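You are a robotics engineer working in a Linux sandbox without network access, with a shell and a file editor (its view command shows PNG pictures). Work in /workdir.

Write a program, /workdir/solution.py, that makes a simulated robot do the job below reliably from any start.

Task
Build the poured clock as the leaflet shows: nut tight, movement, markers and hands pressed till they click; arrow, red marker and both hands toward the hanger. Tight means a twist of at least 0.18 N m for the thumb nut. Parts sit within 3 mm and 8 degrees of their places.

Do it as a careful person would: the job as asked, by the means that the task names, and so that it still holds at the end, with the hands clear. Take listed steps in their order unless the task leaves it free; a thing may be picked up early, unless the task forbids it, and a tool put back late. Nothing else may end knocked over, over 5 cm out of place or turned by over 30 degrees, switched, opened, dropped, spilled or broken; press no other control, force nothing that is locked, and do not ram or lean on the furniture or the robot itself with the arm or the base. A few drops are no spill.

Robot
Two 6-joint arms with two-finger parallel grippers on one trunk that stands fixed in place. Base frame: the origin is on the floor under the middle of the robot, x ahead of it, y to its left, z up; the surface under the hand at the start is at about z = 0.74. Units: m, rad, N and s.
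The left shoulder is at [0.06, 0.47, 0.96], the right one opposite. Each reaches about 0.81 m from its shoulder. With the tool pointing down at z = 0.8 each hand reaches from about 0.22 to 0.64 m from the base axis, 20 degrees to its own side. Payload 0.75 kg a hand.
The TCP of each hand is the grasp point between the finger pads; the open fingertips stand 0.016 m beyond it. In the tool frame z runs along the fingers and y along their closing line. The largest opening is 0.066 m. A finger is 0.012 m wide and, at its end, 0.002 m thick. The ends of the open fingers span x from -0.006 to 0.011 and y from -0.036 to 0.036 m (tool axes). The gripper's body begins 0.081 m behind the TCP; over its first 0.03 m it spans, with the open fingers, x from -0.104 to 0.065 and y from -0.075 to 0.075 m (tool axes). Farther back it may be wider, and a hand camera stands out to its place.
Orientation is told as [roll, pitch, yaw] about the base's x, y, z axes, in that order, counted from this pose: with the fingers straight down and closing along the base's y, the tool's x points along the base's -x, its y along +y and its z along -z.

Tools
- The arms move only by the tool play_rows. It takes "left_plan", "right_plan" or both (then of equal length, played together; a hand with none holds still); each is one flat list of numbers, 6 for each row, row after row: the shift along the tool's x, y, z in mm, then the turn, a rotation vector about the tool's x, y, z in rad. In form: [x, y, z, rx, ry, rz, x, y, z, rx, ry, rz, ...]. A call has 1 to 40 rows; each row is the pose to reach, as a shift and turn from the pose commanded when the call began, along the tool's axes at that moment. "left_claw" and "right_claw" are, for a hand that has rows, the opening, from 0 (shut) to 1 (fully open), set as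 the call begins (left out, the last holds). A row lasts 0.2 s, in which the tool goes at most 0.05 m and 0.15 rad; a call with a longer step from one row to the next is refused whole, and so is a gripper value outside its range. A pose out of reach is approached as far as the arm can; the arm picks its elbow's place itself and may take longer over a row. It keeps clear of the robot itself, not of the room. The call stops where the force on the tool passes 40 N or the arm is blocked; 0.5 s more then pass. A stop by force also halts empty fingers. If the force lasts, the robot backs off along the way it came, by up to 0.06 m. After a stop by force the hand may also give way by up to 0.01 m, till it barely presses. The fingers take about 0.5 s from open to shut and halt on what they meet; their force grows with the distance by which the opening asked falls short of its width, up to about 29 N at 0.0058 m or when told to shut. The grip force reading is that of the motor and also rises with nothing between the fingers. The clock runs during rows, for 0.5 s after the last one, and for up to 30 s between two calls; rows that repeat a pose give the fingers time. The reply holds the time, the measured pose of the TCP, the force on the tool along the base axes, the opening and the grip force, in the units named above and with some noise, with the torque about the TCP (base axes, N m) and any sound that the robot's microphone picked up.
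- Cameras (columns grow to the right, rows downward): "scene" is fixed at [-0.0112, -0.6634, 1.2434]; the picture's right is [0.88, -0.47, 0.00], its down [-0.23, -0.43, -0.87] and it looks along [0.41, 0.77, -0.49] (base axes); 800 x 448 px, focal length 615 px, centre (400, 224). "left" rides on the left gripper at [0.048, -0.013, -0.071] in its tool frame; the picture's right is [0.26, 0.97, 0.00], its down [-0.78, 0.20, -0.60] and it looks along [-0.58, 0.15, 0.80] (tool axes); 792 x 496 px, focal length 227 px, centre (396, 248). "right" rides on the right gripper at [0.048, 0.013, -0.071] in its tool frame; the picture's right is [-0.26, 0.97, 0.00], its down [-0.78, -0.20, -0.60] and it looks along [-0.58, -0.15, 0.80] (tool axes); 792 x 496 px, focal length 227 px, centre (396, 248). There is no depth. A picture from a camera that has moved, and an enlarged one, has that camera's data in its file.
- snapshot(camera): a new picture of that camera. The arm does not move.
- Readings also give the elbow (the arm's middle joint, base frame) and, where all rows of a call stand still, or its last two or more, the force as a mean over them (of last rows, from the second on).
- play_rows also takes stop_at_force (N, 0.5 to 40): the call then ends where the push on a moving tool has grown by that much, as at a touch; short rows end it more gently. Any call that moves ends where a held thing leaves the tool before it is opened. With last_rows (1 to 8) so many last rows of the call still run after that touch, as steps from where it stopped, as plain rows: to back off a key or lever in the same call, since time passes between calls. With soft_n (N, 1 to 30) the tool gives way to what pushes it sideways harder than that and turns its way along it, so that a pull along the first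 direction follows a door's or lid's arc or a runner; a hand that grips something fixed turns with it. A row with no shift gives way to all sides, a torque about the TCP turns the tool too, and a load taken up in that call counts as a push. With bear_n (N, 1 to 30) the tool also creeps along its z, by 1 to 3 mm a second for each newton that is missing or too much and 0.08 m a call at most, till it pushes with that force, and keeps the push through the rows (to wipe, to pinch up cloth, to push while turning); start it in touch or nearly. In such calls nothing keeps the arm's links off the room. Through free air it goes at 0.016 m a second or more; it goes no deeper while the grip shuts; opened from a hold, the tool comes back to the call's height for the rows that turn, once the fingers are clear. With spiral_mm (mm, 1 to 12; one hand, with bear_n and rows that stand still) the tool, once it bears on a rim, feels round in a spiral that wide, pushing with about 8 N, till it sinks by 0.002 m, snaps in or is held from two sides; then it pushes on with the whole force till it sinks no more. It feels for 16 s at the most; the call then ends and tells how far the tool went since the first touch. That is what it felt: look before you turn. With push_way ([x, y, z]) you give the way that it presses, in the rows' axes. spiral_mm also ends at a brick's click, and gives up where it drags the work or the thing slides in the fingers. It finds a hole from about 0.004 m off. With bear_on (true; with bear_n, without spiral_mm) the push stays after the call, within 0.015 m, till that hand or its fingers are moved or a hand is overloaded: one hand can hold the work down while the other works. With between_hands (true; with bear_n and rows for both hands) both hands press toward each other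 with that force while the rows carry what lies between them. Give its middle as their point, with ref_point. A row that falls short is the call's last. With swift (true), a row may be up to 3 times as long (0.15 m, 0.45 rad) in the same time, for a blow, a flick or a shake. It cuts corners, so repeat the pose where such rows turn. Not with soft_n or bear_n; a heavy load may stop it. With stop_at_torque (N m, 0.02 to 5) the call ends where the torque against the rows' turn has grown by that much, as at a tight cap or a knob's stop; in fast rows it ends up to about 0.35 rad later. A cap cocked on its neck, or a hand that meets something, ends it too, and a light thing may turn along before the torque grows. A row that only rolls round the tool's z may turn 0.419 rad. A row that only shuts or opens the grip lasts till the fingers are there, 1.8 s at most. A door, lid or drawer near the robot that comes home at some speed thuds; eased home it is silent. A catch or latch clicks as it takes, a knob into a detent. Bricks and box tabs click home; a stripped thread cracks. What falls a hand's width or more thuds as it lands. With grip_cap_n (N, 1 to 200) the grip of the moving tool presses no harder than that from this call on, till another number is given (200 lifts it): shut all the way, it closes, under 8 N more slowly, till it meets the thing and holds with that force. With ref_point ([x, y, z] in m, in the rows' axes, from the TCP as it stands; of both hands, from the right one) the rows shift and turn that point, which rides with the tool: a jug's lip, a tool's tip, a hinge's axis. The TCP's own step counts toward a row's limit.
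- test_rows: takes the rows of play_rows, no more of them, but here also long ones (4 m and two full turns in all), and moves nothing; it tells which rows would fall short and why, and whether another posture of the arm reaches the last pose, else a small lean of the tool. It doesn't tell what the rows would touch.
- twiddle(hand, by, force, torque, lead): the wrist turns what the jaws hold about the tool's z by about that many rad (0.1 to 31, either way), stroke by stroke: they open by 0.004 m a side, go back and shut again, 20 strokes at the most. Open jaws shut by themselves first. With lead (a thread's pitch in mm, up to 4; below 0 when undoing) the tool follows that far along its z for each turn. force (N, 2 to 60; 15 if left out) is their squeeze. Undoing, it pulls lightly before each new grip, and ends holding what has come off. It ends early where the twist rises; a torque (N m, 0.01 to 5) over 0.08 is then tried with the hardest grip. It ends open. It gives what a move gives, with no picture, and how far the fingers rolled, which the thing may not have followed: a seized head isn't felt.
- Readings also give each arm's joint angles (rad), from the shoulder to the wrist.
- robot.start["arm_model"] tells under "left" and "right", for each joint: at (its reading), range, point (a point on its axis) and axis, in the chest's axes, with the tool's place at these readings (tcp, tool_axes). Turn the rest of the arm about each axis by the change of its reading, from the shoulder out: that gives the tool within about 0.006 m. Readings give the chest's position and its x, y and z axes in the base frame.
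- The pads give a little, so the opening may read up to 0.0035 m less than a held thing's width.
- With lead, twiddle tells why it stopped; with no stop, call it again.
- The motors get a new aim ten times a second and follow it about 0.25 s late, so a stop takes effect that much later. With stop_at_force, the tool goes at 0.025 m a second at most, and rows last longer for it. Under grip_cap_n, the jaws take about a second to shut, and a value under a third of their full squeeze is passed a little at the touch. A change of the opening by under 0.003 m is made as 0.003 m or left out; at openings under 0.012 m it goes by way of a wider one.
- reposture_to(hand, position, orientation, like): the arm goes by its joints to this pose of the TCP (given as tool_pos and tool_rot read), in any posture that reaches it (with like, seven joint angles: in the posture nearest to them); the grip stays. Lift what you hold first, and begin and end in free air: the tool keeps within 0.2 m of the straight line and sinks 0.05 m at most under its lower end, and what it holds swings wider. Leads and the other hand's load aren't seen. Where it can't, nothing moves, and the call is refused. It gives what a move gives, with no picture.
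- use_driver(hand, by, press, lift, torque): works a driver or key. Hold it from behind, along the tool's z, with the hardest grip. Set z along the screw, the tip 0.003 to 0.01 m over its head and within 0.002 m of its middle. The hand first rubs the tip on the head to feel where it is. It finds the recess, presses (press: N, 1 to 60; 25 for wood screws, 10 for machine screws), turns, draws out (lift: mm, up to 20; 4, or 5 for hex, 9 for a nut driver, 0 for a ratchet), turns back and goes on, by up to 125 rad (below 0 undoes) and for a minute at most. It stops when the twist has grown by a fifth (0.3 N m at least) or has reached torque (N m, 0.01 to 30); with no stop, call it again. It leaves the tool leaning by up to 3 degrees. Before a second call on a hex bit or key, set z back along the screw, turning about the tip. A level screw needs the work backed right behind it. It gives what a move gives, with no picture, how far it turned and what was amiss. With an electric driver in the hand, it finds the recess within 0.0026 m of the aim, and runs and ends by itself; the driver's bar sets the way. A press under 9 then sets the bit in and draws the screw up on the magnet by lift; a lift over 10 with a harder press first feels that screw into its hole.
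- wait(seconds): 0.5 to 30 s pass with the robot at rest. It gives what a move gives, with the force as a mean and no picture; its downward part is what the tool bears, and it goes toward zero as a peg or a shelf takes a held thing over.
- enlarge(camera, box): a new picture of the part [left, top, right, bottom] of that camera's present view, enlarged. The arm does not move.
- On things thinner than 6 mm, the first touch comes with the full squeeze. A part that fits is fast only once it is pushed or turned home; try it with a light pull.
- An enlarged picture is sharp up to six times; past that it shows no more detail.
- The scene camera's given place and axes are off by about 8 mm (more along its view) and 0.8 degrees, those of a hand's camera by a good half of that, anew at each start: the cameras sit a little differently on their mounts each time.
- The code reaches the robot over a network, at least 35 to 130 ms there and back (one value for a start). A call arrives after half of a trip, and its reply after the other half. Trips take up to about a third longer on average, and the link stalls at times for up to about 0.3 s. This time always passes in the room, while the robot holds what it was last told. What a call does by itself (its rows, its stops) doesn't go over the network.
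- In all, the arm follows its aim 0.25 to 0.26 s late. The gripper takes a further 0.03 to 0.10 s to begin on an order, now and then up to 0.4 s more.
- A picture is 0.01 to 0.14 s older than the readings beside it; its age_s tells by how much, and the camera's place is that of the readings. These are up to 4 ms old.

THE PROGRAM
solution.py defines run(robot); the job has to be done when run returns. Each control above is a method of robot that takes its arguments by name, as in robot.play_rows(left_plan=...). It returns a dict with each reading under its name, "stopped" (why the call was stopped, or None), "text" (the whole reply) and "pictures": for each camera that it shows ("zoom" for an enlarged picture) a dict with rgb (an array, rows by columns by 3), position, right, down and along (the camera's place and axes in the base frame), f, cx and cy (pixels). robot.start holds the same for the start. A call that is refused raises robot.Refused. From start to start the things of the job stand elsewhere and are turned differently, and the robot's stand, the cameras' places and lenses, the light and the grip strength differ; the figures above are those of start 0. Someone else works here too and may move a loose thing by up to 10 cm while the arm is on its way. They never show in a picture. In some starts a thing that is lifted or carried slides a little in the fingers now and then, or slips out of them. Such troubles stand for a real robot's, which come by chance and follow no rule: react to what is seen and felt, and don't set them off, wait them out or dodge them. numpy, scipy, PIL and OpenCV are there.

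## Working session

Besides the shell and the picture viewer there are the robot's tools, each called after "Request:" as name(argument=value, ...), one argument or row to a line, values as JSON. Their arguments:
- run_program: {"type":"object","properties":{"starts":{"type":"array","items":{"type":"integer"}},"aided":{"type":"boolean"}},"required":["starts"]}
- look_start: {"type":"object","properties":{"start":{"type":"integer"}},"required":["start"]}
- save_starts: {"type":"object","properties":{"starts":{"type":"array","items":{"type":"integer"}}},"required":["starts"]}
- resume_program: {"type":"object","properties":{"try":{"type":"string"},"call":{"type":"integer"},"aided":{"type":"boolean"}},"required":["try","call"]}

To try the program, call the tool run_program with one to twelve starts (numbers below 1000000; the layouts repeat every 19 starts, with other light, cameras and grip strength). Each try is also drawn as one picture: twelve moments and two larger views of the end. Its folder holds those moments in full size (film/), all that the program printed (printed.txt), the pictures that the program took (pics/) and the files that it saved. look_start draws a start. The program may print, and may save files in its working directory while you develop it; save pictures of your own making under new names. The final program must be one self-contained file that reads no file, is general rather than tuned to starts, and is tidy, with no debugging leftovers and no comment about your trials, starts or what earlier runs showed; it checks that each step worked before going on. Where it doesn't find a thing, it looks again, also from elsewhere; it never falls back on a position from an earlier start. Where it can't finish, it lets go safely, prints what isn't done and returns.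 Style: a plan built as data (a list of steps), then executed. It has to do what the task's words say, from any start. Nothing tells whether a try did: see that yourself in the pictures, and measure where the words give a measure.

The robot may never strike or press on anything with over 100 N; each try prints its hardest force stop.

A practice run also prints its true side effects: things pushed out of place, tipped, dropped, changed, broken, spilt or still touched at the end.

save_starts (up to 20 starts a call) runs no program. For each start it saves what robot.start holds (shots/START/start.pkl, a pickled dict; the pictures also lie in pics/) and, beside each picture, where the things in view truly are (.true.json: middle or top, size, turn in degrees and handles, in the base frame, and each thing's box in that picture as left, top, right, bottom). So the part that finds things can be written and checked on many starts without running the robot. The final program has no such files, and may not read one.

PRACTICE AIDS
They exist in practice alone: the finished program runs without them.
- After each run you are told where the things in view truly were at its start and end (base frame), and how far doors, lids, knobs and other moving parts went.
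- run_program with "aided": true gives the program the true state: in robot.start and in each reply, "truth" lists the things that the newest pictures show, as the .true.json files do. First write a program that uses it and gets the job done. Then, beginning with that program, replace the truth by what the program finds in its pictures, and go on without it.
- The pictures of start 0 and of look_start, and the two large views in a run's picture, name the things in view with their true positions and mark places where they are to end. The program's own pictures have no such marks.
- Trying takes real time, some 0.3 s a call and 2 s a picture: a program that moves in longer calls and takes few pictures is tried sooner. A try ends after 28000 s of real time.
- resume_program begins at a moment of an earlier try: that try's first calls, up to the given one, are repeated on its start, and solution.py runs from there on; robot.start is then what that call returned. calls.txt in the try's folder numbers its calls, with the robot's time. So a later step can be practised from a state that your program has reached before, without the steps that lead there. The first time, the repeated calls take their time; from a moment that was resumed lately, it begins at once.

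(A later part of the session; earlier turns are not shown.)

Request:
run_program(
  starts=[1,8,12,7,14,3],
  aided=true,
)

```text
start 1: the program ran to its end; ended at 160 s after 144 calls; force stops 0; side effects: none; picture: runs/030_start1/film.png
truly, at the start (base frame, m): clock case middle [0.443, 0.038, 0.753], turned 33.0 degrees; poured dial middle [0.488, 0.299, 0.792], turned -89.0 degrees; rubber washer middle [0.494, -0.189, 0.754], turned 89.0 degrees; clock movement middle [0.33, 0.295, 0.771], turned -89.0 degrees; thumb nut middle [0.727, -0.268, 0.744], turned -110.0 degrees; twelve marker middle [0.337, -0.287, 0.75], turned 89.0 degrees; hour marker middle [0.386, -0.34, 0.75], turned 89.0 degrees; hour marker middle [0.339, -0.183, 0.75], turned 89.0 degrees; quarter marker middle [0.388, -0.236, 0.75], turned 89.0 degrees; hour marker middle [0.437, -0.289, 0.75], turned 89.0 degrees; hour marker middle [0.336, -0.339, 0.75], turned 89.0 degrees; quarter marker middle [0.439, -0.185, 0.75], turned 89.0 degrees; hour marker middle [0.338, -0.235, 0.75], turned 89.0 degrees; hour marker middle [0.387, -0.288, 0.75], turned 89.0 degrees; quarter marker middle [0.436, -0.341, 0.75], turned 89.0 degrees; hour marker middle [0.389, -0.184, 0.75], turned 89.0 degrees
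truly, at the end (base frame, m): clock case middle [0.341, -0.003, 0.753], turned -65.0 degrees; poured dial middle [0.32, -0.013, 0.77], turned -64.0 degrees; rubber washer middle [0.494, -0.189, 0.754], turned 89.0 degrees; clock movement middle [0.315, -0.015, 0.775], turned -65.0 degrees; thumb nut middle [0.727, -0.268, 0.744], turned -110.0 degrees; twelve marker middle [0.337, -0.287, 0.75], turned 89.0 degrees; hour marker middle [0.386, -0.34, 0.75], turned 89.0 degrees; hour marker middle [0.339, -0.183, 0.75], turned 89.0 degrees; quarter marker middle [0.388, -0.236, 0.75], turned 89.0 degrees; hour marker middle [0.437, -0.289, 0.75], turned 89.0 degrees; hour marker middle [0.336, -0.339, 0.75], turned 89.0 degrees; quarter marker middle [0.439, -0.185, 0.75], turned 89.0 degrees; hour marker middle [0.338, -0.235, 0.75], turned 89.0 degrees; hour marker middle [0.387, -0.288, 0.75], turned 89.0 degrees; quarter marker middle [0.436, -0.341, 0.75], turned 89.0 degrees; hour marker middle [0.389, -0.184, 0.75], turned 89.0 degrees

[90 101s]       lower -4 [ 0.1 -0.7  7.8] tilt 0.9 h0.2 F[3.6, -6.4, -5.8] w54.7
[91 101s]     refit [-0.  0.  0.] mm [-0.  0. -0.] deg q0.80 n133
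[91 101s]       lined    [ 0.1 -0.9  7.7] tilt 0.9 h0.1 F[3.6, -6.4, -5.8] w54.7
[92 102s]       lower 4  [ 0.  -0.5  7. ] tilt 0.8 h0.0 F[-5.5, 8.0, 8.9] w54.7
[93 104s]       push 8   [-0.  -0.5  7. ] tilt 0.9 h0.0 F[-2.0, 4.9, 12.1] w54.7
[94 104s]       lower -4 [-0.   0.1  7.3] tilt 0.8 h0.1 F[1.3, -0.8, -4.0] w54.7
[95 104s]     refit [ 0.  -0.  -0.1] mm [ 0.1 -0.   0. ] deg q0.81 n135
[95 104s]       lined    [-0.1  0.2  7.4] tilt 0.8 h0.1 F[1.3, -0.8, -4.0] w54.7
[96 106s]       lower 4  [-0.7  1.   1.3] tilt 0.9 h0.0 F[-0.4, 1.1, 2.9] w54.7
[97 107s]    !! play_rows snap None
[97 107s]       push 20  [-0.3  1.  -0.1] tilt 0.9 h0.2 F[3.3, -7.4, -0.2] w54.7
[99 110s] ==== STEP 4 lay the dial on the case
[103 117s]     dial [493.  301.6 794.4] h1.6 t0.1 | [ 0.2  0.6 -0.1] mm [ 0.  -0.   0.1] deg n334
[105 118s]     dial [493.1 301.6 794.4] h1.6 t0.1 | [ 0.1 -0.   0. ] mm [0.1 0.  0. ] deg n294
[106 120s]    located [493.1 301.6 794.4] h1.6 t0.0 moved [ 0.2  0.6 -0.1] | true poured dial [0.488, 0.299] h1 t0 z[0.784, 0.801]
[108 122s]    take [-0.9  0.4 -1.3] mm [ 0.1  0.2 -0.2] deg F[-2.4, 0.3, 0.3] w24.3
[110 123s]     dial [492.  302.1 830.2] h1.1 t2.4 | [-1.   0.4  2.1] mm [-2.5 -0.  -0.2] deg n266
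[112 126s]     dial [327.1 -18.6 819.6] h24.7 t0.7 | [-0.5 -0.2  0.2] mm [-0.4  0.5 -0.3] deg n276
[114 130s]    !! play_rows None stopped in row 8 (left hand): the held thing left the tool; the commanded pose is now the measured one
lay the dial on the case: stopped in row 8 (left hand): the held thing left the tool; the commanded pose is now the measured one
[117 133s]    recovered
lay the dial on the case: the case is not to be found
[130 146s]    recovered
lay the dial on the case: the case is not to be found
[143 157s]    recovered
Not done: lay the dial on the case; bring the arms into line; slip on the washer; slip on the thumb nut; tighten the thumb nut; press on the red marker; press on the brass marker at 9; press on the brass marker at 6; press on the brass marker at 3; press on the white marker at 10; press on the white marker at 8; press on the white marker at 11; press on the white marker at 7; press on the white marker at 1; press on the white marker at 5; press on the white marker at 2; press on the white marker at 4; press on the hour hand; press on the minute hand
[144 160s] end; real 287 s

start 8: the program ran to its end; ended at 214 s after 186 calls; force stops 0; side effects: clock washer is still touched; picture: runs/030_start8/film.png
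truly, at the start (base frame, m): clock case middle [0.464, 0.209, 0.753], turned -33.0 degrees; poured dial middle [0.442, 0.489, 0.792], turned -99.0 degrees; rubber washer middle [0.444, 0.005, 0.754], turned 87.0 degrees; clock movement middle [0.285, 0.514, 0.771], turned -99.0 degrees; thumb nut middle [0.625, -0.067, 0.744], turned -152.0 degrees; twelve marker middle [0.284, -0.088, 0.75], turned 87.0 degrees; hour marker middle [0.331, -0.142, 0.75], turned 87.0 degrees; hour marker middle [0.289, 0.016, 0.75], turned 87.0 degrees; quarter marker middle [0.336, -0.039, 0.75], turned 87.0 degrees; hour marker middle [0.383, -0.093, 0.75], turned 87.0 degrees; hour marker middle [0.281, -0.14, 0.75], turned 87.0 degrees; quarter marker middle [0.389, 0.011, 0.75], turned 87.0 degrees; hour marker middle [0.286, -0.036, 0.75], turned 87.0 degrees; hour marker middle [0.334, -0.091, 0.75], turned 87.0 degrees; quarter marker middle [0.381, -0.145, 0.75], turned 87.0 degrees; hour marker middle [0.339, 0.013, 0.75], turned 87.0 degrees
truly, at the end (base frame, m): clock case middle [0.349, 0.177, 0.753], turned -61.0 degrees; poured dial middle [0.329, 0.165, 0.77], turned -61.0 degrees; rubber washer middle [0.329, 0.165, 0.809], turned 87.0 degrees; clock movement middle [0.324, 0.164, 0.775], turned -61.0 degrees; thumb nut middle [0.625, -0.067, 0.744], turned -152.0 degrees; twelve marker middle [0.283, -0.088, 0.75], turned 87.0 degrees; hour marker middle [0.331, -0.142, 0.75], turned 87.0 degrees; hour marker middle [0.289, 0.016, 0.75], turned 87.0 degrees; quarter marker middle [0.336, -0.038, 0.75], turned 87.0 degrees; hour marker middle [0.383, -0.093, 0.75], turned 87.0 degrees; hour marker middle [0.281, -0.14, 0.75], turned 87.0 degrees; quarter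 marker middle [0.389, 0.011, 0.75], turned 87.0 degrees; hour marker middle [0.286, -0.036, 0.75], turned 87.0 degrees; hour marker middle [0.333, -0.09, 0.75], turned 87.0 degrees; quarter marker middle [0.381, -0.145, 0.75], turned 87.0 degrees; hour marker middle [0.339, 0.014, 0.75], turned 87.0 degrees
ma', (335, -33, 743)), ('white ma', (288, 20, 748)), ('minute h', (444, -131, 744)), ('white ma', (328, -136, 746)), ('white ma', (279, -133, 748)), ('hour han', (446, -66, 748)), ('white ma', (285, -30, 747)), ('white ma', (384, -36, 747)), ('red mark', (281, -82, 744)), ('white ma', (381, -88, 746)), ('brass ma', (378, -140, 742)), ('brass ma', (388, 15, 743)), ('white ma', (331, -85, 748))]
[169 189s]    hold left pitch 16 first -50 last -50 cost 0.5
[173 198s]    located [447.4  10.5 754. ] h-50.0 t0.0 moved [4.  1.3 3. ] | true rubber washer [0.444, 0.005] h177 t0 z[0.752, 0.756]
[176 202s]    take [-1.   1.4 -3.5] mm [1.3 0.  0. ] deg F[-6.5, 7.2, 2.5] w27.5
[178 205s]     refit [-0.1  0.1  0.4] mm [ 0.2 -0.7 -0.7] deg q0.90 n54
[178 205s]     dial [329.9 170.1 773.1] h29.0 t0.4 | [-0.5 -0.6  1.1] mm [-0.4 -0.1  1. ] deg n225
[184 212s]     refit [ 0.5 -0.  -0.5] mm [ 0.4 15.2 -0.4] deg q0.93 n57
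[184 212s]     dial [330.1 169.7 773.2] h29.1 t0.4 | [ 0.2 -0.4  0. ] mm [-0.  -0.   0.1] deg n233
Traceback (most recent call last):
  File "solution.py", line 1874, in run
    try: experiment(robot)
         ~~~~~~~~~~^^^^^^^
  File "solution.py", line 1981, in experiment
    full(robot, 10)
    ~~~~^^^^^^^^^^^
  File "solution.py", line 1962, in full
    try: _real_run(robot)
         ~~~~~~~~~^^^^^^^
  File "solution.py", line 1800, in run
    if not carry_out(cell, *step):
           ~~~~~~~~~^^^^^^^^^^^^^
  File "solution.py", line 1950, in carry_out
    return _carry(cell, name, *a)
  File "solution.py", line 1786, in carry_out
    action(cell, *arguments)
    ~~~~~~^^^^^^^^^^^^^^^^^^
  File "solution.py", line 1686, in slip_on
    load.arm.line_up(load.tool_for(raised(seat, SPINDLE_TOP)), load.point, 4 * MM, 1 * MM)
    ~~~~~~~~~~~~~~~~^^^^^^^^^^^^^^^^^^^^^^^^^^^^^^^^^^^^^^^^^^^^^^^^^^^^^^^^^^^^^^^^^^^^^^
  File "solution.py", line 1892, in g
    r = orig(*a, **k); f(r, *a, **k); return r
  File "solution.py", line 1054, in line_up
    self.follow([self.joints + step])
    ~~~~~~~~~~~^^^^^^^^^^^^^^^^^^^^^^
  File "solution.py", line 1883, in _dev_follow
    c = self.chain.solve(self.command, self.joints)[0]
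        ~~~~~~~~~~~~~~~~^^^^^^^^^^^^^^^^^^^^^^^^^^^
  File "solution.py", line 799, in solve
    miss = gap(pose, goal)
  File "solution.py", line 59, in gap
    return np.r_[goal[:3, 3] - pose[:3, 3], turn_of(goal[:3, :3] @ pose[:3, :3].T)]
                 ~~~~^^^^^^^
TypeError: 'NoneType' object is not subscriptable

[186 214s] end; real 400 s

start 12: the program ran to its end; ended at 195 s after 142 calls; force stops 0; side effects: none; picture: runs/030_start12/film.png
truly, at the start (base frame, m): clock case middle [0.343, 0.195, 0.753], turned 71.0 degrees; poured dial middle [0.447, 0.474, 0.792], turned -100.0 degrees; rubber washer middle [0.439, -0.027, 0.754], turned 96.0 degrees; clock movement middle [0.291, 0.5, 0.771], turned -100.0 degrees; thumb nut middle [0.531, -0.196, 0.748], turned -109.0 degrees; twelve marker middle [0.296, -0.145, 0.75], turned 96.0 degrees; hour marker middle [0.351, -0.191, 0.75], turned 96.0 degrees; hour marker middle [0.284, -0.041, 0.75], turned 96.0 degrees; quarter marker middle [0.34, -0.087, 0.75], turned 96.0 degrees; hour marker middle [0.395, -0.134, 0.75], turned 96.0 degrees; hour marker middle [0.302, -0.196, 0.75], turned 96.0 degrees; quarter marker middle [0.384, -0.03, 0.75], turned 96.0 degrees; hour marker middle [0.29, -0.093, 0.75], turned 96.0 degrees; hour marker middle [0.345, -0.139, 0.75], turned 96.0 degrees; quarter marker middle [0.401, -0.185, 0.75], turned 96.0 degrees; hour marker middle [0.334, -0.036, 0.75], turned 96.0 degrees
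truly, at the end (base frame, m): clock case middle [0.347, 0.132, 0.753], turned -62.0 degrees; poured dial middle [0.327, 0.122, 0.77], turned -62.0 degrees; rubber washer middle [0.327, 0.121, 0.774], turned 108.0 degrees; clock movement middle [0.322, 0.119, 0.775], turned -62.0 degrees; thumb nut middle [0.531, -0.194, 0.748], turned -108.0 degrees; twelve marker middle [0.296, -0.144, 0.75], turned 97.0 degrees; hour marker middle [0.352, -0.19, 0.75], turned 97.0 degrees; hour marker middle [0.284, -0.041, 0.75], turned 97.0 degrees; quarter marker middle [0.339, -0.087, 0.75], turned 97.0 degrees; hour marker middle [0.395, -0.133, 0.75], turned 97.0 degrees; hour marker middle [0.302, -0.196, 0.75], turned 97.0 degrees; quarter marker middle [0.383, -0.029, 0.75], turned 97.0 degrees; hour marker middle [0.29, -0.093, 0.75], turned 97.0 degrees; hour marker middle [0.345, -0.138, 0.75], turned 97.0 degrees; quarter marker middle [0.401, -0.184, 0.75], turned 97.0 degrees; hour marker middle [0.333, -0.035, 0.75], turned 97.0 degrees
, ('brass ma', (400, -188, 742)), ('white ma', (333, -38, 744)), ('thumb nu', (529, -198, 744)), ('brass ma', (339, -89, 742)), ('hour han', (455, -103, 746)), ('white ma', (394, -136, 745)), ('white ma', (289, -95, 744)), ('white ma', (350, -193, 744)), ('white ma', (388, -84, 744)), ('brass ma', (383, -32, 743)), ('red mark', (295, -147, 744)), ('white ma', (344, -141, 745))]
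[107 144s]    hold left pitch 20 first -50 last -50 cost 1.0
[111 153s]    located [440.  -29.1 752.1] h-50.0 t0.0 moved [1.6 0.8 1. ] | true rubber washer [0.439, -0.027] h-174 t0 z[0.752, 0.756]
[113 156s]    take [ 2.  -2.   0.4] mm [-0.4 -0.  -0. ] deg F[-3.8, 4.0, 0.5] w27.0
[115 159s]     refit [-0.7  0.1 -0.1] mm [-0.1  1.2  0. ] deg q0.98 n53
[115 159s]     dial [327.2 119.6 772.3] h27.5 t0.3 | [-0.   0.1  0.3] mm [-0.2  0.2  0. ] deg n253
[120 165s] ==== STEP 7 slip on the thumb nut
[120 165s]    hold right pitch 28 first 40 last 70 cost 1.6
[123 171s]    located [ 528.3 -197.9  742.7] h40.0 t0.0 moved [-0.8  0.7 -1.7] | true thumb nut [0.531, -0.194] h-18 t0 z[0.744, 0.753]
[125 173s]    take [3.5 0.7 4.9] mm [ 0.2 -0.3 -0.1] deg F[-5.0, -2.0, 8.3] w40.2
slip on the thumb nut: the fingers meet something on their way down
[127 176s]    recovered
[127 176s]    hold right pitch 28 first 40 last 70 cost 1.6
[130 179s]    located [ 528.6 -197.7  742.4] h40.0 t0.0 moved [ 0.3  0.3 -0.3] | true thumb nut [0.531, -0.194] h-18 t0 z[0.744, 0.753]
[132 180s]    take [3.5 1.  5.2] mm [ 0.3 -0.6 -0.2] deg F[-5.0, -3.4, 9.7] w40.2
slip on the thumb nut: the fingers meet something on their way down
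[134 184s]    recovered
[134 184s]    hold right pitch 28 first 40 last 70 cost 1.6
[137 186s]    located [ 528.9 -197.7  742.3] h40.0 t0.0 moved [ 0.2 -0.  -0.1] | true thumb nut [0.531, -0.194] h-18 t0 z[0.744, 0.753]
[139 188s]    take [3.  1.8 5. ] mm [ 0.4 -0.6 -0.1] deg F[-2.3, -1.0, 11.1] w39.6
slip on the thumb nut: the fingers meet something on their way down
[141 192s]    recovered
Not done: slip on the thumb nut; tighten the thumb nut; press on the red marker; press on the brass marker at 9; press on the brass marker at 6; press on the brass marker at 3; press on the white marker at 10; press on the white marker at 8; press on the white marker at 11; press on the white marker at 7; press on the white marker at 1; press on the white marker at 5; press on the white marker at 2; press on the white marker at 4; press on the hour hand; press on the minute hand
[142 194s] end; real 350 s

start 7: the program ran to its end; ended at 147 s after 106 calls; force stops 0; side effects: none; picture: runs/030_start7/film.png
truly, at the start (base frame, m): clock case middle [0.4, 0.126, 0.753], turned -54.0 degrees; poured dial middle [0.457, 0.434, 0.792], turned -76.0 degrees; rubber washer middle [0.447, -0.09, 0.754], turned 90.0 degrees; clock movement middle [0.303, 0.397, 0.771], turned -76.0 degrees; thumb nut middle [0.572, -0.064, 0.744], turned -118.0 degrees; twelve marker middle [0.292, -0.191, 0.75], turned 90.0 degrees; hour marker middle [0.342, -0.243, 0.75], turned 90.0 degrees; hour marker middle [0.292, -0.087, 0.75], turned 90.0 degrees; quarter marker middle [0.342, -0.139, 0.75], turned 90.0 degrees; hour marker middle [0.392, -0.191, 0.75], turned 90.0 degrees; hour marker middle [0.292, -0.243, 0.75], turned 90.0 degrees; quarter marker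 middle [0.392, -0.087, 0.75], turned 90.0 degrees; hour marker middle [0.292, -0.139, 0.75], turned 90.0 degrees; hour marker middle [0.342, -0.191, 0.75], turned 90.0 degrees; quarter marker middle [0.392, -0.243, 0.75], turned 90.0 degrees; hour marker middle [0.342, -0.087, 0.75], turned 90.0 degrees
truly, at the end (base frame, m): clock case middle [0.328, 0.078, 0.753], turned -73.0 degrees; poured dial middle [0.305, 0.071, 0.77], turned -74.0 degrees; rubber washer middle [0.306, 0.07, 0.774], turned 85.0 degrees; clock movement middle [0.3, 0.069, 0.775], turned -72.0 degrees; thumb nut middle [0.572, -0.064, 0.744], turned -118.0 degrees; twelve marker middle [0.291, -0.192, 0.75], turned 90.0 degrees; hour marker middle [0.341, -0.243, 0.75], turned 90.0 degrees; hour marker middle [0.29, -0.088, 0.75], turned 90.0 degrees; quarter marker middle [0.341, -0.139, 0.75], turned 90.0 degrees; hour marker middle [0.391, -0.191, 0.75], turned 90.0 degrees; hour marker middle [0.291, -0.244, 0.75], turned 90.0 degrees; quarter marker middle [0.39, -0.087, 0.75], turned 90.0 degrees; hour marker middle [0.291, -0.14, 0.75], turned 90.0 degrees; hour marker middle [0.341, -0.191, 0.75], turned 90.0 degrees; quarter marker middle [0.391, -0.243, 0.75], turned 90.0 degrees; hour marker middle [0.34, -0.087, 0.75], turned 90.0 degrees
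 121s]     dial [313.1  63.7 771.9] h16.4 t0.1 | [ 0.5 -0.3 -0.1] mm [0.  0.1 0. ] deg n377
[91 121s]    errors right [ -0.1  -2.7   2.6 -48.3   5.7  -5.2   0.   -0.   -1.3]
[91 121s] ==== STEP 6 slip on the washer
[93 124s]    survey [ 0.36   -0.1328  0.744 ] [('rubber w', (460, -83, 748)), ('white ma', (303, -130, 747)), ('white ma', (353, -80, 747)), ('red mark', (303, -182, 743)), ('minute h', (466, -223, 745)), ('white ma', (304, -79, 747)), ('hour han', (466, -159, 748)), ('white ma', (351, -234, 747)), ('white ma', (401, -183, 747)), ('white ma', (402, -132, 747)), ('brass ma', (353, -131, 743)), ('white ma', (302, -233, 747)), ('brass ma', (402, -236, 743)), ('brass ma', (404, -80, 743)), ('white ma', (352, -183, 747))]
[93 124s]    hold right pitch 16 first 60 last 60 cost 0.7
[95 128s]    located [459.5 -83.1 751.6] h60.0 t0.0 moved [-1.3  0.4  2.7] | true rubber washer [0.447, -0.09] h-180 t0 z[0.752, 0.756]
[97 132s]    take [-3.3 -1.7 -3.5] mm [-0.6  0.2  0.4] deg F[-1.1, -2.5, 2.1] w25.5
[99 134s]     refit [-0.9 -0.1  0.3] mm [-0.1 -0.1  1.1] deg q0.96 n49
[99 134s]     dial [321.3  78.6 772.4] h16.2 t0.1 | [0.1 0.4 0.4] mm [ 0.1  0.1 -0. ] deg n227
[103 140s] ==== STEP 7 slip on the thumb nut
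[105 143s]    survey [ 0.53   -0.1328  0.744 ] [('white ma', (303, -130, 747)), ('white ma', (353, -80, 747)), ('red mark', (303, -182, 743)), ('white ma', (304, -79, 747)), ('white ma', (351, -234, 747)), ('white ma', (401, -183, 747)), ('white ma', (402, -132, 747)), ('brass ma', (353, -131, 743)), ('white ma', (302, -233, 747)), ('brass ma', (402, -236, 743)), ('brass ma', (404, -80, 743)), ('white ma', (352, -183, 747)), ('hour han', (466, -158, 746)), ('thumb nu', (583, -60, 741)), ('minute h', (466, -224, 741))]
slip on the thumb nut: the right arm cannot look there
[105 143s]    recovered
slip on the thumb nut: the right arm cannot look there
[105 143s]    recovered
slip on the thumb nut: the right arm cannot look there
[105 143s]    recovered
Not done: slip on the thumb nut; tighten the thumb nut; press on the red marker; press on the brass marker at 9; press on the brass marker at 6; press on the brass marker at 3; press on the white marker at 10; press on the white marker at 8; press on the white marker at 11; press on the white marker at 7; press on the white marker at 1; press on the white marker at 5; press on the white marker at 2; press on the white marker at 4; press on the hour hand; press on the minute hand
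[106 146s] end; real 273 s

start 14: the program ran to its end; ended at 135 s after 113 calls; force stops 0; side effects: none; picture: runs/030_start14/film.png
truly, at the start (base frame, m): clock case middle [0.437, 0.128, 0.753], turned -14.0 degrees; poured dial middle [0.507, 0.392, 0.792], turned -101.0 degrees; rubber washer middle [0.499, -0.067, 0.754], turned 88.0 degrees; clock movement middle [0.352, 0.421, 0.771], turned -101.0 degrees; thumb nut middle [0.583, -0.077, 0.748], turned -41.0 degrees; twelve marker middle [0.341, -0.162, 0.75], turned 88.0 degrees; hour marker middle [0.389, -0.216, 0.75], turned 88.0 degrees; hour marker middle [0.344, -0.058, 0.75], turned 88.0 degrees; quarter marker middle [0.392, -0.112, 0.75], turned 88.0 degrees; hour marker middle [0.441, -0.166, 0.75], turned 88.0 degrees; hour marker middle [0.339, -0.214, 0.75], turned 88.0 degrees; quarter marker middle [0.444, -0.062, 0.75], turned 88.0 degrees; hour marker middle [0.342, -0.11, 0.75], turned 88.0 degrees; hour marker middle [0.391, -0.164, 0.75], turned 88.0 degrees; quarter marker middle [0.439, -0.218, 0.75], turned 88.0 degrees; hour marker middle [0.394, -0.06, 0.75], turned 88.0 degrees
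truly, at the end (base frame, m): clock case middle [0.353, 0.106, 0.753], turned -62.0 degrees; poured dial middle [0.332, 0.094, 0.77], turned -61.0 degrees; rubber washer middle [0.499, -0.067, 0.754], turned 88.0 degrees; clock movement middle [0.328, 0.092, 0.775], turned -62.0 degrees; thumb nut middle [0.583, -0.077, 0.748], turned -41.0 degrees; twelve marker middle [0.341, -0.162, 0.75], turned 88.0 degrees; hour marker middle [0.389, -0.216, 0.75], turned 88.0 degrees; hour marker middle [0.344, -0.058, 0.75], turned 88.0 degrees; quarter marker middle [0.392, -0.112, 0.75], turned 88.0 degrees; hour marker middle [0.441, -0.166, 0.75], turned 88.0 degrees; hour marker middle [0.339, -0.214, 0.75], turned 88.0 degrees; quarter marker middle [0.444, -0.062, 0.75], turned 88.0 degrees; hour marker middle [0.342, -0.11, 0.75], turned 88.0 degrees; hour marker middle [0.391, -0.164, 0.75], turned 88.0 degrees; quarter marker middle [0.439, -0.218, 0.75], turned 88.0 degrees; hour marker middle [0.394, -0.06, 0.75], turned 88.0 degrees
dial [331.8  85.  770. ] h27.1 t0.2 | [1.2 0.8 0. ] mm [ 0.  -0.1  0.1] deg n370
[78 96s]     dial [331.8  85.3 770.2] h27.1 t0.2 | [0.  0.3 0.3] mm [ 0.2 -0.1  0. ] deg n315
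[78 96s]    located [331.8  85.3 770.2] h27.1 t0.0 moved [1.2 1.1 0.3] | true clock movement [0.329, 0.09] h28 t0 z[0.748, 0.802]
[80 99s]    take [-0.3  0.8 -0.5] mm [0.  0.1 0.1] deg F[1.0, -2.3, 5.5] w24.5
[82 100s]     dial [330.5  86.5 807. ] h26.9 t2.9 | [-0.3  0.8  3.9] mm [-2.8 -1.6 -0. ] deg n309
[84 101s]     dial [331.2  85.3 824.6] h27.5 t0.4 | [-0. -0. -0.] mm [-0.  0. -0.] deg n314
[87 104s]     dial [330.4  86.9 780.5] h28.0 t2.3 | [0.4 0.3 3.7] mm [-2.2 -1.7  0.4] deg n288
[89 106s]     dial [330.5  86.1 772.2] h28.4 t1.7 | [1.7 0.9 2.5] mm [-1.5 -1.3  1.4] deg n274
[93 112s]     dial [329.9  84.9 769.8] h28.1 t0.2 | [-0.3  0.8 -2.2] mm [0.2 0.  0.8] deg n482
lay the dial on the case: the dial does not lie right on the case
[93 112s]    recovered
[95 116s]     dial [330.8  85.9 769.9] h28.3 t0.2 | [0.9 1.  0.1] mm [ 0.  -0.   0.2] deg n367
[97 117s]     dial [331.   86.1 770. ] h28.2 t0.2 | [0.2 0.2 0.1] mm [ 0.2  0.  -0.1] deg n310
[97 117s]    located [331.   86.1 770. ] h28.2 t0.0 moved [1.1 1.2 0.2] | true clock movement [0.328, 0.092] h28 t0 z[0.748, 0.802]
[99 119s]    take [-0.3  1.  -0.1] mm [0.1 0.1 0. ] deg F[1.3, -2.1, 6.1] w24.5
[101 120s]     dial [329.9  88.  807.8] h28.7 t3.2 | [0.2 1.3 3.9] mm [-1.8 -2.8  0.6] deg n317
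[103 121s]     dial [328.8  84.5 824.1] h27.1 t0.2 | [ 0. -0. -0.] mm [-0.  0.  0.] deg n314
[106 124s]     dial [330.3  87.9 781. ] h28.0 t2.3 | [0.2 0.2 3.7] mm [-2.5 -1.3  0.2] deg n292
[108 126s]     dial [330.3  86.5 771.1] h27.7 t0.8 | [0.2 0.2 1.2] mm [-0.7 -0.6  0.2] deg n278
[112 132s]     dial [329.6  85.6 769.7] h27.6 t0.2 | [-0.1  0.7 -2.3] mm [0.2 0.1 0.4] deg n476
lay the dial on the case: the dial does not lie right on the case
[112 132s]    recovered
Not done: lay the dial on the case; bring the arms into line; slip on the washer; slip on the thumb nut; tighten the thumb nut; press on the red marker; press on the brass marker at 9; press on the brass marker at 6; press on the brass marker at 3; press on the white marker at 10; press on the white marker at 8; press on the white marker at 11; press on the white marker at 7; press on the white marker at 1; press on the white marker at 5; press on the white marker at 2; press on the white marker at 4; press on the hour hand; press on the minute hand
[113 135s] end; real 259 s

start 3: the program ran to its end; ended at 124 s after 98 calls; force stops 0; side effects: none; picture: runs/030_start3/film.png
truly, at the start (base frame, m): clock case middle [0.371, 0.112, 0.753], turned 135.0 degrees; poured dial middle [0.472, 0.413, 0.792], turned -94.0 degrees; rubber washer middle [0.44, -0.096, 0.754], turned 92.0 degrees; clock movement middle [0.314, 0.423, 0.771], turned -94.0 degrees; thumb nut middle [0.615, -0.159, 0.744], turned -64.0 degrees; twelve marker middle [0.288, -0.202, 0.75], turned 92.0 degrees; hour marker middle [0.339, -0.252, 0.75], turned 92.0 degrees; hour marker middle [0.285, -0.098, 0.75], turned 92.0 degrees; quarter marker middle [0.336, -0.148, 0.75], turned 92.0 degrees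; hour marker middle [0.388, -0.199, 0.75], turned 92.0 degrees; hour marker middle [0.289, -0.254, 0.75], turned 92.0 degrees; quarter marker middle [0.385, -0.095, 0.75], turned 92.0 degrees; hour marker middle [0.286, -0.15, 0.75], turned 92.0 degrees; hour marker middle [0.338, -0.2, 0.75], turned 92.0 degrees; quarter marker middle [0.389, -0.251, 0.75], turned 92.0 degrees; hour marker middle [0.335, -0.096, 0.75], turned 92.0 degrees
truly, at the end (base frame, m): clock case middle [0.344, 0.071, 0.753], turned -69.0 degrees; poured dial middle [0.323, 0.062, 0.77], turned -68.0 degrees; rubber washer middle [0.44, -0.096, 0.754], turned 92.0 degrees; clock movement middle [0.318, 0.061, 0.775], turned -69.0 degrees; thumb nut middle [0.615, -0.159, 0.744], turned -64.0 degrees; twelve marker middle [0.288, -0.202, 0.75], turned 92.0 degrees; hour marker middle [0.339, -0.252, 0.75], turned 92.0 degrees; hour marker middle [0.285, -0.098, 0.75], turned 92.0 degrees; quarter marker middle [0.336, -0.148, 0.75], turned 92.0 degrees; hour marker middle [0.388, -0.199, 0.75], turned 92.0 degrees; hour marker middle [0.289, -0.254, 0.75], turned 92.0 degrees; quarter marker middle [0.385, -0.095, 0.75], turned 92.0 degrees; hour marker middle [0.286, -0.15, 0.75], turned 92.0 degrees; hour marker middle [0.338, -0.2, 0.75], turned 92.0 degrees; quarter marker middle [0.389, -0.251, 0.75], turned 92.0 degrees; hour marker middle [0.335, -0.096, 0.75], turned 92.0 degrees
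deg F[-0.5, 0.0, 5.9] w7.2
[33 54s] ==== STEP 3 press the movement into the case
[37 58s]    fit_movement [311.8 430.9 741.8] h-2.6 t0.1 q0.88 n176 | true clock movement [0.314, 0.423] h-4 t0 z[0.744, 0.797]
[41 60s]    located [311.7 430.1 744. ] h-2.7 t0.0 moved [-0.  -0.8  0. ] | true clock movement [0.314, 0.423] h-4 t0 z[0.744, 0.797]
[43 63s]    take [-0.8 -0.3  0.4] mm [ 0.   0.1 -0. ] deg F[-1.1, 0.6, 3.4] w54.7
[45 66s]     refit [ 0.  -0.1  1.5] mm [0.1 0.5 0.3] deg q0.80 n136
[47 68s]       lined    [0.2 0.2 7.6] tilt 0.3 h0.0 F[-2.3, 3.6, -0.8] w54.7
[48 69s]       lower 4  [-0.3  0.7  2.5] tilt 0.0 h0.3 F[-1.1, 1.0, 0.8] w54.7
[49 71s]       push 20  [-0.4  0.8  1.4] tilt 0.2 h0.4 F[2.0, -4.0, 0.5] w54.7
[50 72s]    !! play_rows snap None
[50 72s]       push 28  [-0.1  0.9  0.1] tilt 0.2 h0.5 F[2.4, -2.4, -4.3] w54.7
[52 74s] ==== STEP 4 lay the dial on the case
[56 81s]     dial [464.3 423.1 794.5] h-2.7 t0.1 | [-0.5 -0.1 -0. ] mm [-0.   0.  -0.1] deg n347
[58 83s]     dial [464.4 422.9 794.5] h-2.7 t0.1 | [ 0.2 -0.2  0.1] mm [-0.  0.  0.] deg n330
[58 83s]    located [464.4 422.9 794.5] h-2.7 t0.0 moved [-0.3 -0.3  0. ] | true poured dial [0.472, 0.413] h-4 t0 z[0.784, 0.801]
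[61 86s]    take [0.9 1.2 1.3] mm [ 0.7 -0.1 -0.3] deg F[3.0, 0.7, -0.2] w24.5
[63 87s]     dial [464.4 424.9 828.9] h-2.9 t0.3 | [0.3 1.1 0.6] mm [-0.5 -0.  -0.1] deg n305
[65 91s]     dial [320.7  66.4 823.5] h21.6 t0.6 | [-0.4 -0.1  0.5] mm [-0.5  0.3 -0.3] deg n311
[68 95s]    !! play_rows None stopped in row 8 (left hand): the held thing left the tool; the commanded pose is now the measured one
lay the dial on the case: stopped in row 8 (left hand): the held thing left the tool; the commanded pose is now the measured one
[71 98s]    recovered
lay the dial on the case: the case is not to be found
[84 110s]    recovered
lay the dial on the case: the case is not to be found
[97 121s]    recovered
Not done: lay the dial on the case; bring the arms into line; slip on the washer; slip on the thumb nut; tighten the thumb nut; press on the red marker; press on the brass marker at 9; press on the brass marker at 6; press on the brass marker at 3; press on the white marker at 10; press on the white marker at 8; press on the white marker at 11; press on the white marker at 7; press on the white marker at 1; press on the white marker at 5; press on the white marker at 2; press on the white marker at 4; press on the hour hand; press on the minute hand
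[98 124s] end; real 209 s
```

```bash
cd /workdir; for s in 1 3; do echo "=== $s"; grep -v refit runs/030_start$s/printed.txt | cut -c1-170 | head -64 | tail -n +4; done
```

```text
=== 1
[0 0s] ==== STEP 1 study the dial
[7 8s]    fit_dial [481.4 299.  795.6] h2.4 t1.7 q0.80 n407 | true poured dial [0.488, 0.299] h1 t0 z[0.784, 0.801]
[9 10s]     dial [494.2 300.2 794.4] h2.3 t0.1 | [-0.  -0.6 -0.1] mm [-0.  -0.1 -0.1] deg n400
[11 14s]     dial [492.9 301.  794.6] h1.0 t0.2 | [-0.8  0.3  0.1] mm [-0.2  0.1 -0. ] deg n396
[13 20s]     dial [493.4 300.6 794.5] h0.9 t0.2 | [ 0.  -0.6 -0. ] mm [-0.2  0.   0.1] deg n409
[15 25s]     dial [493.3 300.8 794.6] h0.8 t0.4 | [-0.  -0.3  0.1] mm [ 0.4 -0.1 -0. ] deg n483
[15 25s]    errors left [ -0.   -0.6   1.6 -16.1 -25.2 -12.4   0.    0.   -0.8]
[15 25s] ==== STEP 2 set the case ready
[19 28s]    fit_case [462.6  20.4 740.2] h123.4 t0.2 q0.94 n300 | true clock case [0.443, 0.038] h123 t0 z[0.74, 0.766]
[21 31s]    edge -0.13755951581378312
[25 35s]    located [462.4  20.  740. ] h123.2 t0.0 moved [-0.2 -0.4  0. ] | true clock case [0.443, 0.038] h123 t0 z[0.74, 0.766]
[28 38s]    take [ 0.4 -1.   2. ] mm [-0.3 -0.  -0.2] deg F[3.1, -3.7, 0.0] w8.7
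[34 50s] ==== STEP 3 press the movement into the case
[38 55s]    fit_movement None None
[40 57s]    fit_movement None None
[42 61s]    fit_movement None None
[44 63s]    fit_movement [340.2 296.1 741.8] h1.5 t0.2 q0.90 n179 | true clock movement [0.33, 0.295] h1 t0 z[0.744, 0.797]
[48 66s]    located [340.3 296.4 744. ] h1.6 t0.0 moved [0.1 0.3 0. ] | true clock movement [0.33, 0.295] h1 t0 z[0.744, 0.797]
[51 70s]    take [ 0.7 -0.8 -0.8] mm [-0.4 -0.2 -0.1] deg F[-1.3, 0.2, 3.4] w54.7
[54 73s]       lined    [ 0.3 -2.   9.8] tilt 0.9 h-0.3 F[0.8, -0.9, 1.7] w54.7
[55 74s]       lower 4  [-0.2 -1.1  7.4] tilt 0.8 h-0.2 F[-0.7, 0.8, 8.2] w54.7
[56 75s]       push 8   [-0.  -0.6  7.1] tilt 0.7 h-0.2 F[0.5, -0.8, 10.9] w54.7
[57 76s]       lower -4 [ 1.  -1.7  9.9] tilt 1.0 h-0.3 F[6.0, -10.9, -4.5] w54.7
[58 76s]       lined    [ 1.1 -2.   9.8] tilt 1.5 h0.3 F[6.0, -10.9, -4.5] w54.7
[59 77s]       lower 4  [ 1.1 -1.6  6.9] tilt 1.3 h0.4 F[-4.0, 7.7, 7.9] w54.7
[60 78s]       push 8   [ 0.8 -1.1  7. ] tilt 1.2 h0.4 F[-1.4, 2.8, 9.0] w54.7
[61 79s]       lower -4 [ 0.8 -1.3  7.9] tilt 1.3 h0.4 F[1.9, -4.9, -4.7] w54.7
[62 79s]       lined    [ 0.9 -1.2  7.9] tilt 1.1 h0.3 F[1.9, -4.9, -4.7] w54.7
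[63 80s]       lower 4  [ 1.3 -1.8  6.8] tilt 1.1 h0.3 F[-5.3, 9.2, 9.0] w54.7
[64 81s]       lower -4 [ 1.6 -1.9  6.9] tilt 1.0 h0.3 F[2.4, -5.3, -5.3] w54.7
[68 84s]       lined    [ 0.5 -2.1  9.6] tilt 1.2 h0.2 F[-1.2, 0.7, 0.6] w54.7
[69 85s]       lower 4  [ 0.5 -1.3  6.8] tilt 1.0 h0.2 F[-6.4, 10.3, 10.4] w54.7
[70 86s]       push 8   [ 0.5 -1.2  6.8] tilt 0.9 h0.2 F[-0.4, 2.1, 12.2] w54.7
[71 87s]       lower -4 [ 1.1 -2.3  8.4] tilt 1.3 h0.2 F[6.5, -11.1, -4.6] w54.7
[73 88s]       lined    [ 1.3 -0.8  7.5] tilt 1.0 h0.0 F[3.5, -6.0, -1.6] w54.7
[74 89s]       lower 4  [ 0.9 -1.1  6.8] tilt 1.0 h0.2 F[-1.3, 3.5, 7.3] w54.7
[75 90s]       push 8   [ 0.9 -1.1  6.9] tilt 0.9 h0.2 F[-1.0, 2.2, 10.4] w54.7
[76 91s]       lower -4 [ 1.  -0.9  7. ] tilt 0.9 h0.2 F[3.2, -3.2, -4.4] w54.7
[82 94s]       lined    [ 0.6 -1.2  8.9] tilt 1.0 h0.2 F[-0.7, -0.1, -0.7] w54.7
[83 96s]       lower 4  [ 1.  -1.1  6.7] tilt 0.9 h0.0 F[-2.0, 4.6, 8.0] w54.7
[84 97s]       push 8   [ 1.  -1.1  6.7] tilt 0.9 h0.0 F[-1.3, 3.1, 11.3] w54.7
[85 98s]       lower -4 [ 1.1 -0.9  6.9] tilt 0.8 h0.0 F[3.0, -6.4, -4.7] w54.7
[87 98s]       lined    [-0.2 -1.5  8.5] tilt 1.3 h0.3 F[2.8, -7.6, -3.3] w54.7
[88 100s]       lower 4  [-0.2 -0.9  7.1] tilt 1.1 h0.2 F[0.4, -0.7, 9.7] w54.7
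[89 100s]       push 8   [-0.2 -0.8  7.2] tilt 1.0 h0.2 F[-4.3, 5.1, 10.3] w54.7
[90 101s]       lower -4 [ 0.1 -0.7  7.8] tilt 0.9 h0.2 F[3.6, -6.4, -5.8] w54.7
[91 101s]       lined    [ 0.1 -0.9  7.7] tilt 0.9 h0.1 F[3.6, -6.4, -5.8] w54.7
[92 102s]       lower 4  [ 0.  -0.5  7. ] tilt 0.8 h0.0 F[-5.5, 8.0, 8.9] w54.7
[93 104s]       push 8   [-0.  -0.5  7. ] tilt 0.9 h0.0 F[-2.0, 4.9, 12.1] w54.7
[94 104s]       lower -4 [-0.   0.1  7.3] tilt 0.8 h0.1 F[1.3, -0.8, -4.0] w54.7
[95 104s]       lined    [-0.1  0.2  7.4] tilt 0.8 h0.1 F[1.3, -0.8, -4.0] w54.7
[96 106s]       lower 4  [-0.7  1.   1.3] tilt 0.9 h0.0 F[-0.4, 1.1, 2.9] w54.7
[97 107s]    !! play_rows snap None
[97 107s]       push 20  [-0.3  1.  -0.1] tilt 0.9 h0.2 F[3.3, -7.4, -0.2] w54.7
[99 110s] ==== STEP 4 lay the dial on the case
[103 117s]     dial [493.  301.6 794.4] h1.6 t0.1 | [ 0.2  0.6 -0.1] mm [ 0.  -0.   0.1] deg n334
[105 118s]     dial [493.1 301.6 794.4] h1.6 t0.1 | [ 0.1 -0.   0. ] mm [0.1 0.  0. ] deg n294
[106 120s]    located [493.1 301.6 794.4] h1.6 t0.0 moved [ 0.2  0.6 -0.1] | true poured dial [0.488, 0.299] h1 t0 z[0.784, 0.801]
[108 122s]    take [-0.9  0.4 -1.3] mm [ 0.1  0.2 -0.2] deg F[-2.4, 0.3, 0.3] w24.3
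[110 123s]     dial [492.  302.1 830.2] h1.1 t2.4 | [-1.   0.4  2.1] mm [-2.5 -0.  -0.2] deg n266
[112 126s]     dial [327.1 -18.6 819.6] h24.7 t0.7 | [-0.5 -0.2  0.2] mm [-0.4  0.5 -0.3] deg n276
=== 3
[0 0s] ==== STEP 1 study the dial
[7 7s]    fit_dial [479.2 393.6 793.4] h-2.4 t4.5 q0.81 n412 | true poured dial [0.472, 0.413] h-4 t0 z[0.784, 0.801]
[9 9s]     dial [465.2 423.6 794.8] h-2.6 t0.2 | [-0.5 -0.5  0.3] mm [-0.   0.2 -0.1] deg n428
[11 13s]     dial [465.6 423.8 795.1] h-3.7 t0.3 | [-0.8 -0.2  0.6] mm [-0.2 -0.1  0.1] deg n384
[13 19s]     dial [465.6 423.3 794.6] h-3.7 t0.1 | [ 0.4 -0.6  0.1] mm [-0.1 -0.  -0. ] deg n400
[15 24s]     dial [465.2 423.1 794.5] h-3.5 t0.4 | [ 0.3 -0.6  0. ] mm [ 0.4 -0.1  0.2] deg n476
[15 24s]    errors left [  0.1  -0.6  -0.4 -65.3  43.8  -2.4   0.    0.   -0.8]
[15 24s] ==== STEP 2 set the case ready
[19 28s]    fit_case [387.8 137.2 740.1] h-133.7 t0.1 q0.97 n325 | true clock case [0.371, 0.112] h-135 t0 z[0.74, 0.766]
[21 30s]    edge -0.04179446820084805
[25 37s]    located [387.1 137.  740. ] h-133.6 t0.0 moved [-0.7 -0.2  0. ] | true clock case [0.371, 0.112] h-135 t0 z[0.74, 0.766]
[27 39s]    take [ 0.7 -0.6 -0.4] mm [-0.1  0.1  0.2] deg F[-0.5, 0.0, 5.9] w7.2
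[33 54s] ==== STEP 3 press the movement into the case
[37 58s]    fit_movement [311.8 430.9 741.8] h-2.6 t0.1 q0.88 n176 | true clock movement [0.314, 0.423] h-4 t0 z[0.744, 0.797]
[41 60s]    located [311.7 430.1 744. ] h-2.7 t0.0 moved [-0.  -0.8  0. ] | true clock movement [0.314, 0.423] h-4 t0 z[0.744, 0.797]
[43 63s]    take [-0.8 -0.3  0.4] mm [ 0.   0.1 -0. ] deg F[-1.1, 0.6, 3.4] w54.7
[47 68s]       lined    [0.2 0.2 7.6] tilt 0.3 h0.0 F[-2.3, 3.6, -0.8] w54.7
[48 69s]       lower 4  [-0.3  0.7  2.5] tilt 0.0 h0.3 F[-1.1, 1.0, 0.8] w54.7
[49 71s]       push 20  [-0.4  0.8  1.4] tilt 0.2 h0.4 F[2.0, -4.0, 0.5] w54.7
[50 72s]    !! play_rows snap None
[50 72s]       push 28  [-0.1  0.9  0.1] tilt 0.2 h0.5 F[2.4, -2.4, -4.3] w54.7
[52 74s] ==== STEP 4 lay the dial on the case
[56 81s]     dial [464.3 423.1 794.5] h-2.7 t0.1 | [-0.5 -0.1 -0. ] mm [-0.   0.  -0.1] deg n347
[58 83s]     dial [464.4 422.9 794.5] h-2.7 t0.1 | [ 0.2 -0.2  0.1] mm [-0.  0.  0.] deg n330
[58 83s]    located [464.4 422.9 794.5] h-2.7 t0.0 moved [-0.3 -0.3  0. ] | true poured dial [0.472, 0.413] h-4 t0 z[0.784, 0.801]
[61 86s]    take [0.9 1.2 1.3] mm [ 0.7 -0.1 -0.3] deg F[3.0, 0.7, -0.2] w24.5
[63 87s]     dial [464.4 424.9 828.9] h-2.9 t0.3 | [0.3 1.1 0.6] mm [-0.5 -0.  -0.1] deg n305
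[65 91s]     dial [320.7  66.4 823.5] h21.6 t0.6 | [-0.4 -0.1  0.5] mm [-0.5  0.3 -0.3] deg n311
[68 95s]    !! play_rows None stopped in row 8 (left hand): the held thing left the tool; the commanded pose is now the measured one
lay the dial on the case: stopped in row 8 (left hand): the held thing left the tool; the commanded pose is now the measured one
[71 98s]    recovered
lay the dial on the case: the case is not to be found
[84 110s]    recovered
lay the dial on the case: the case is not to be found
[97 121s]    recovered
Not done: lay the dial on the case; bring the arms into line; slip on the washer; slip on the thumb nut; tighten the thumb nut; press on the red marker; press on the bras
[98 124s] end; real 209 s
```

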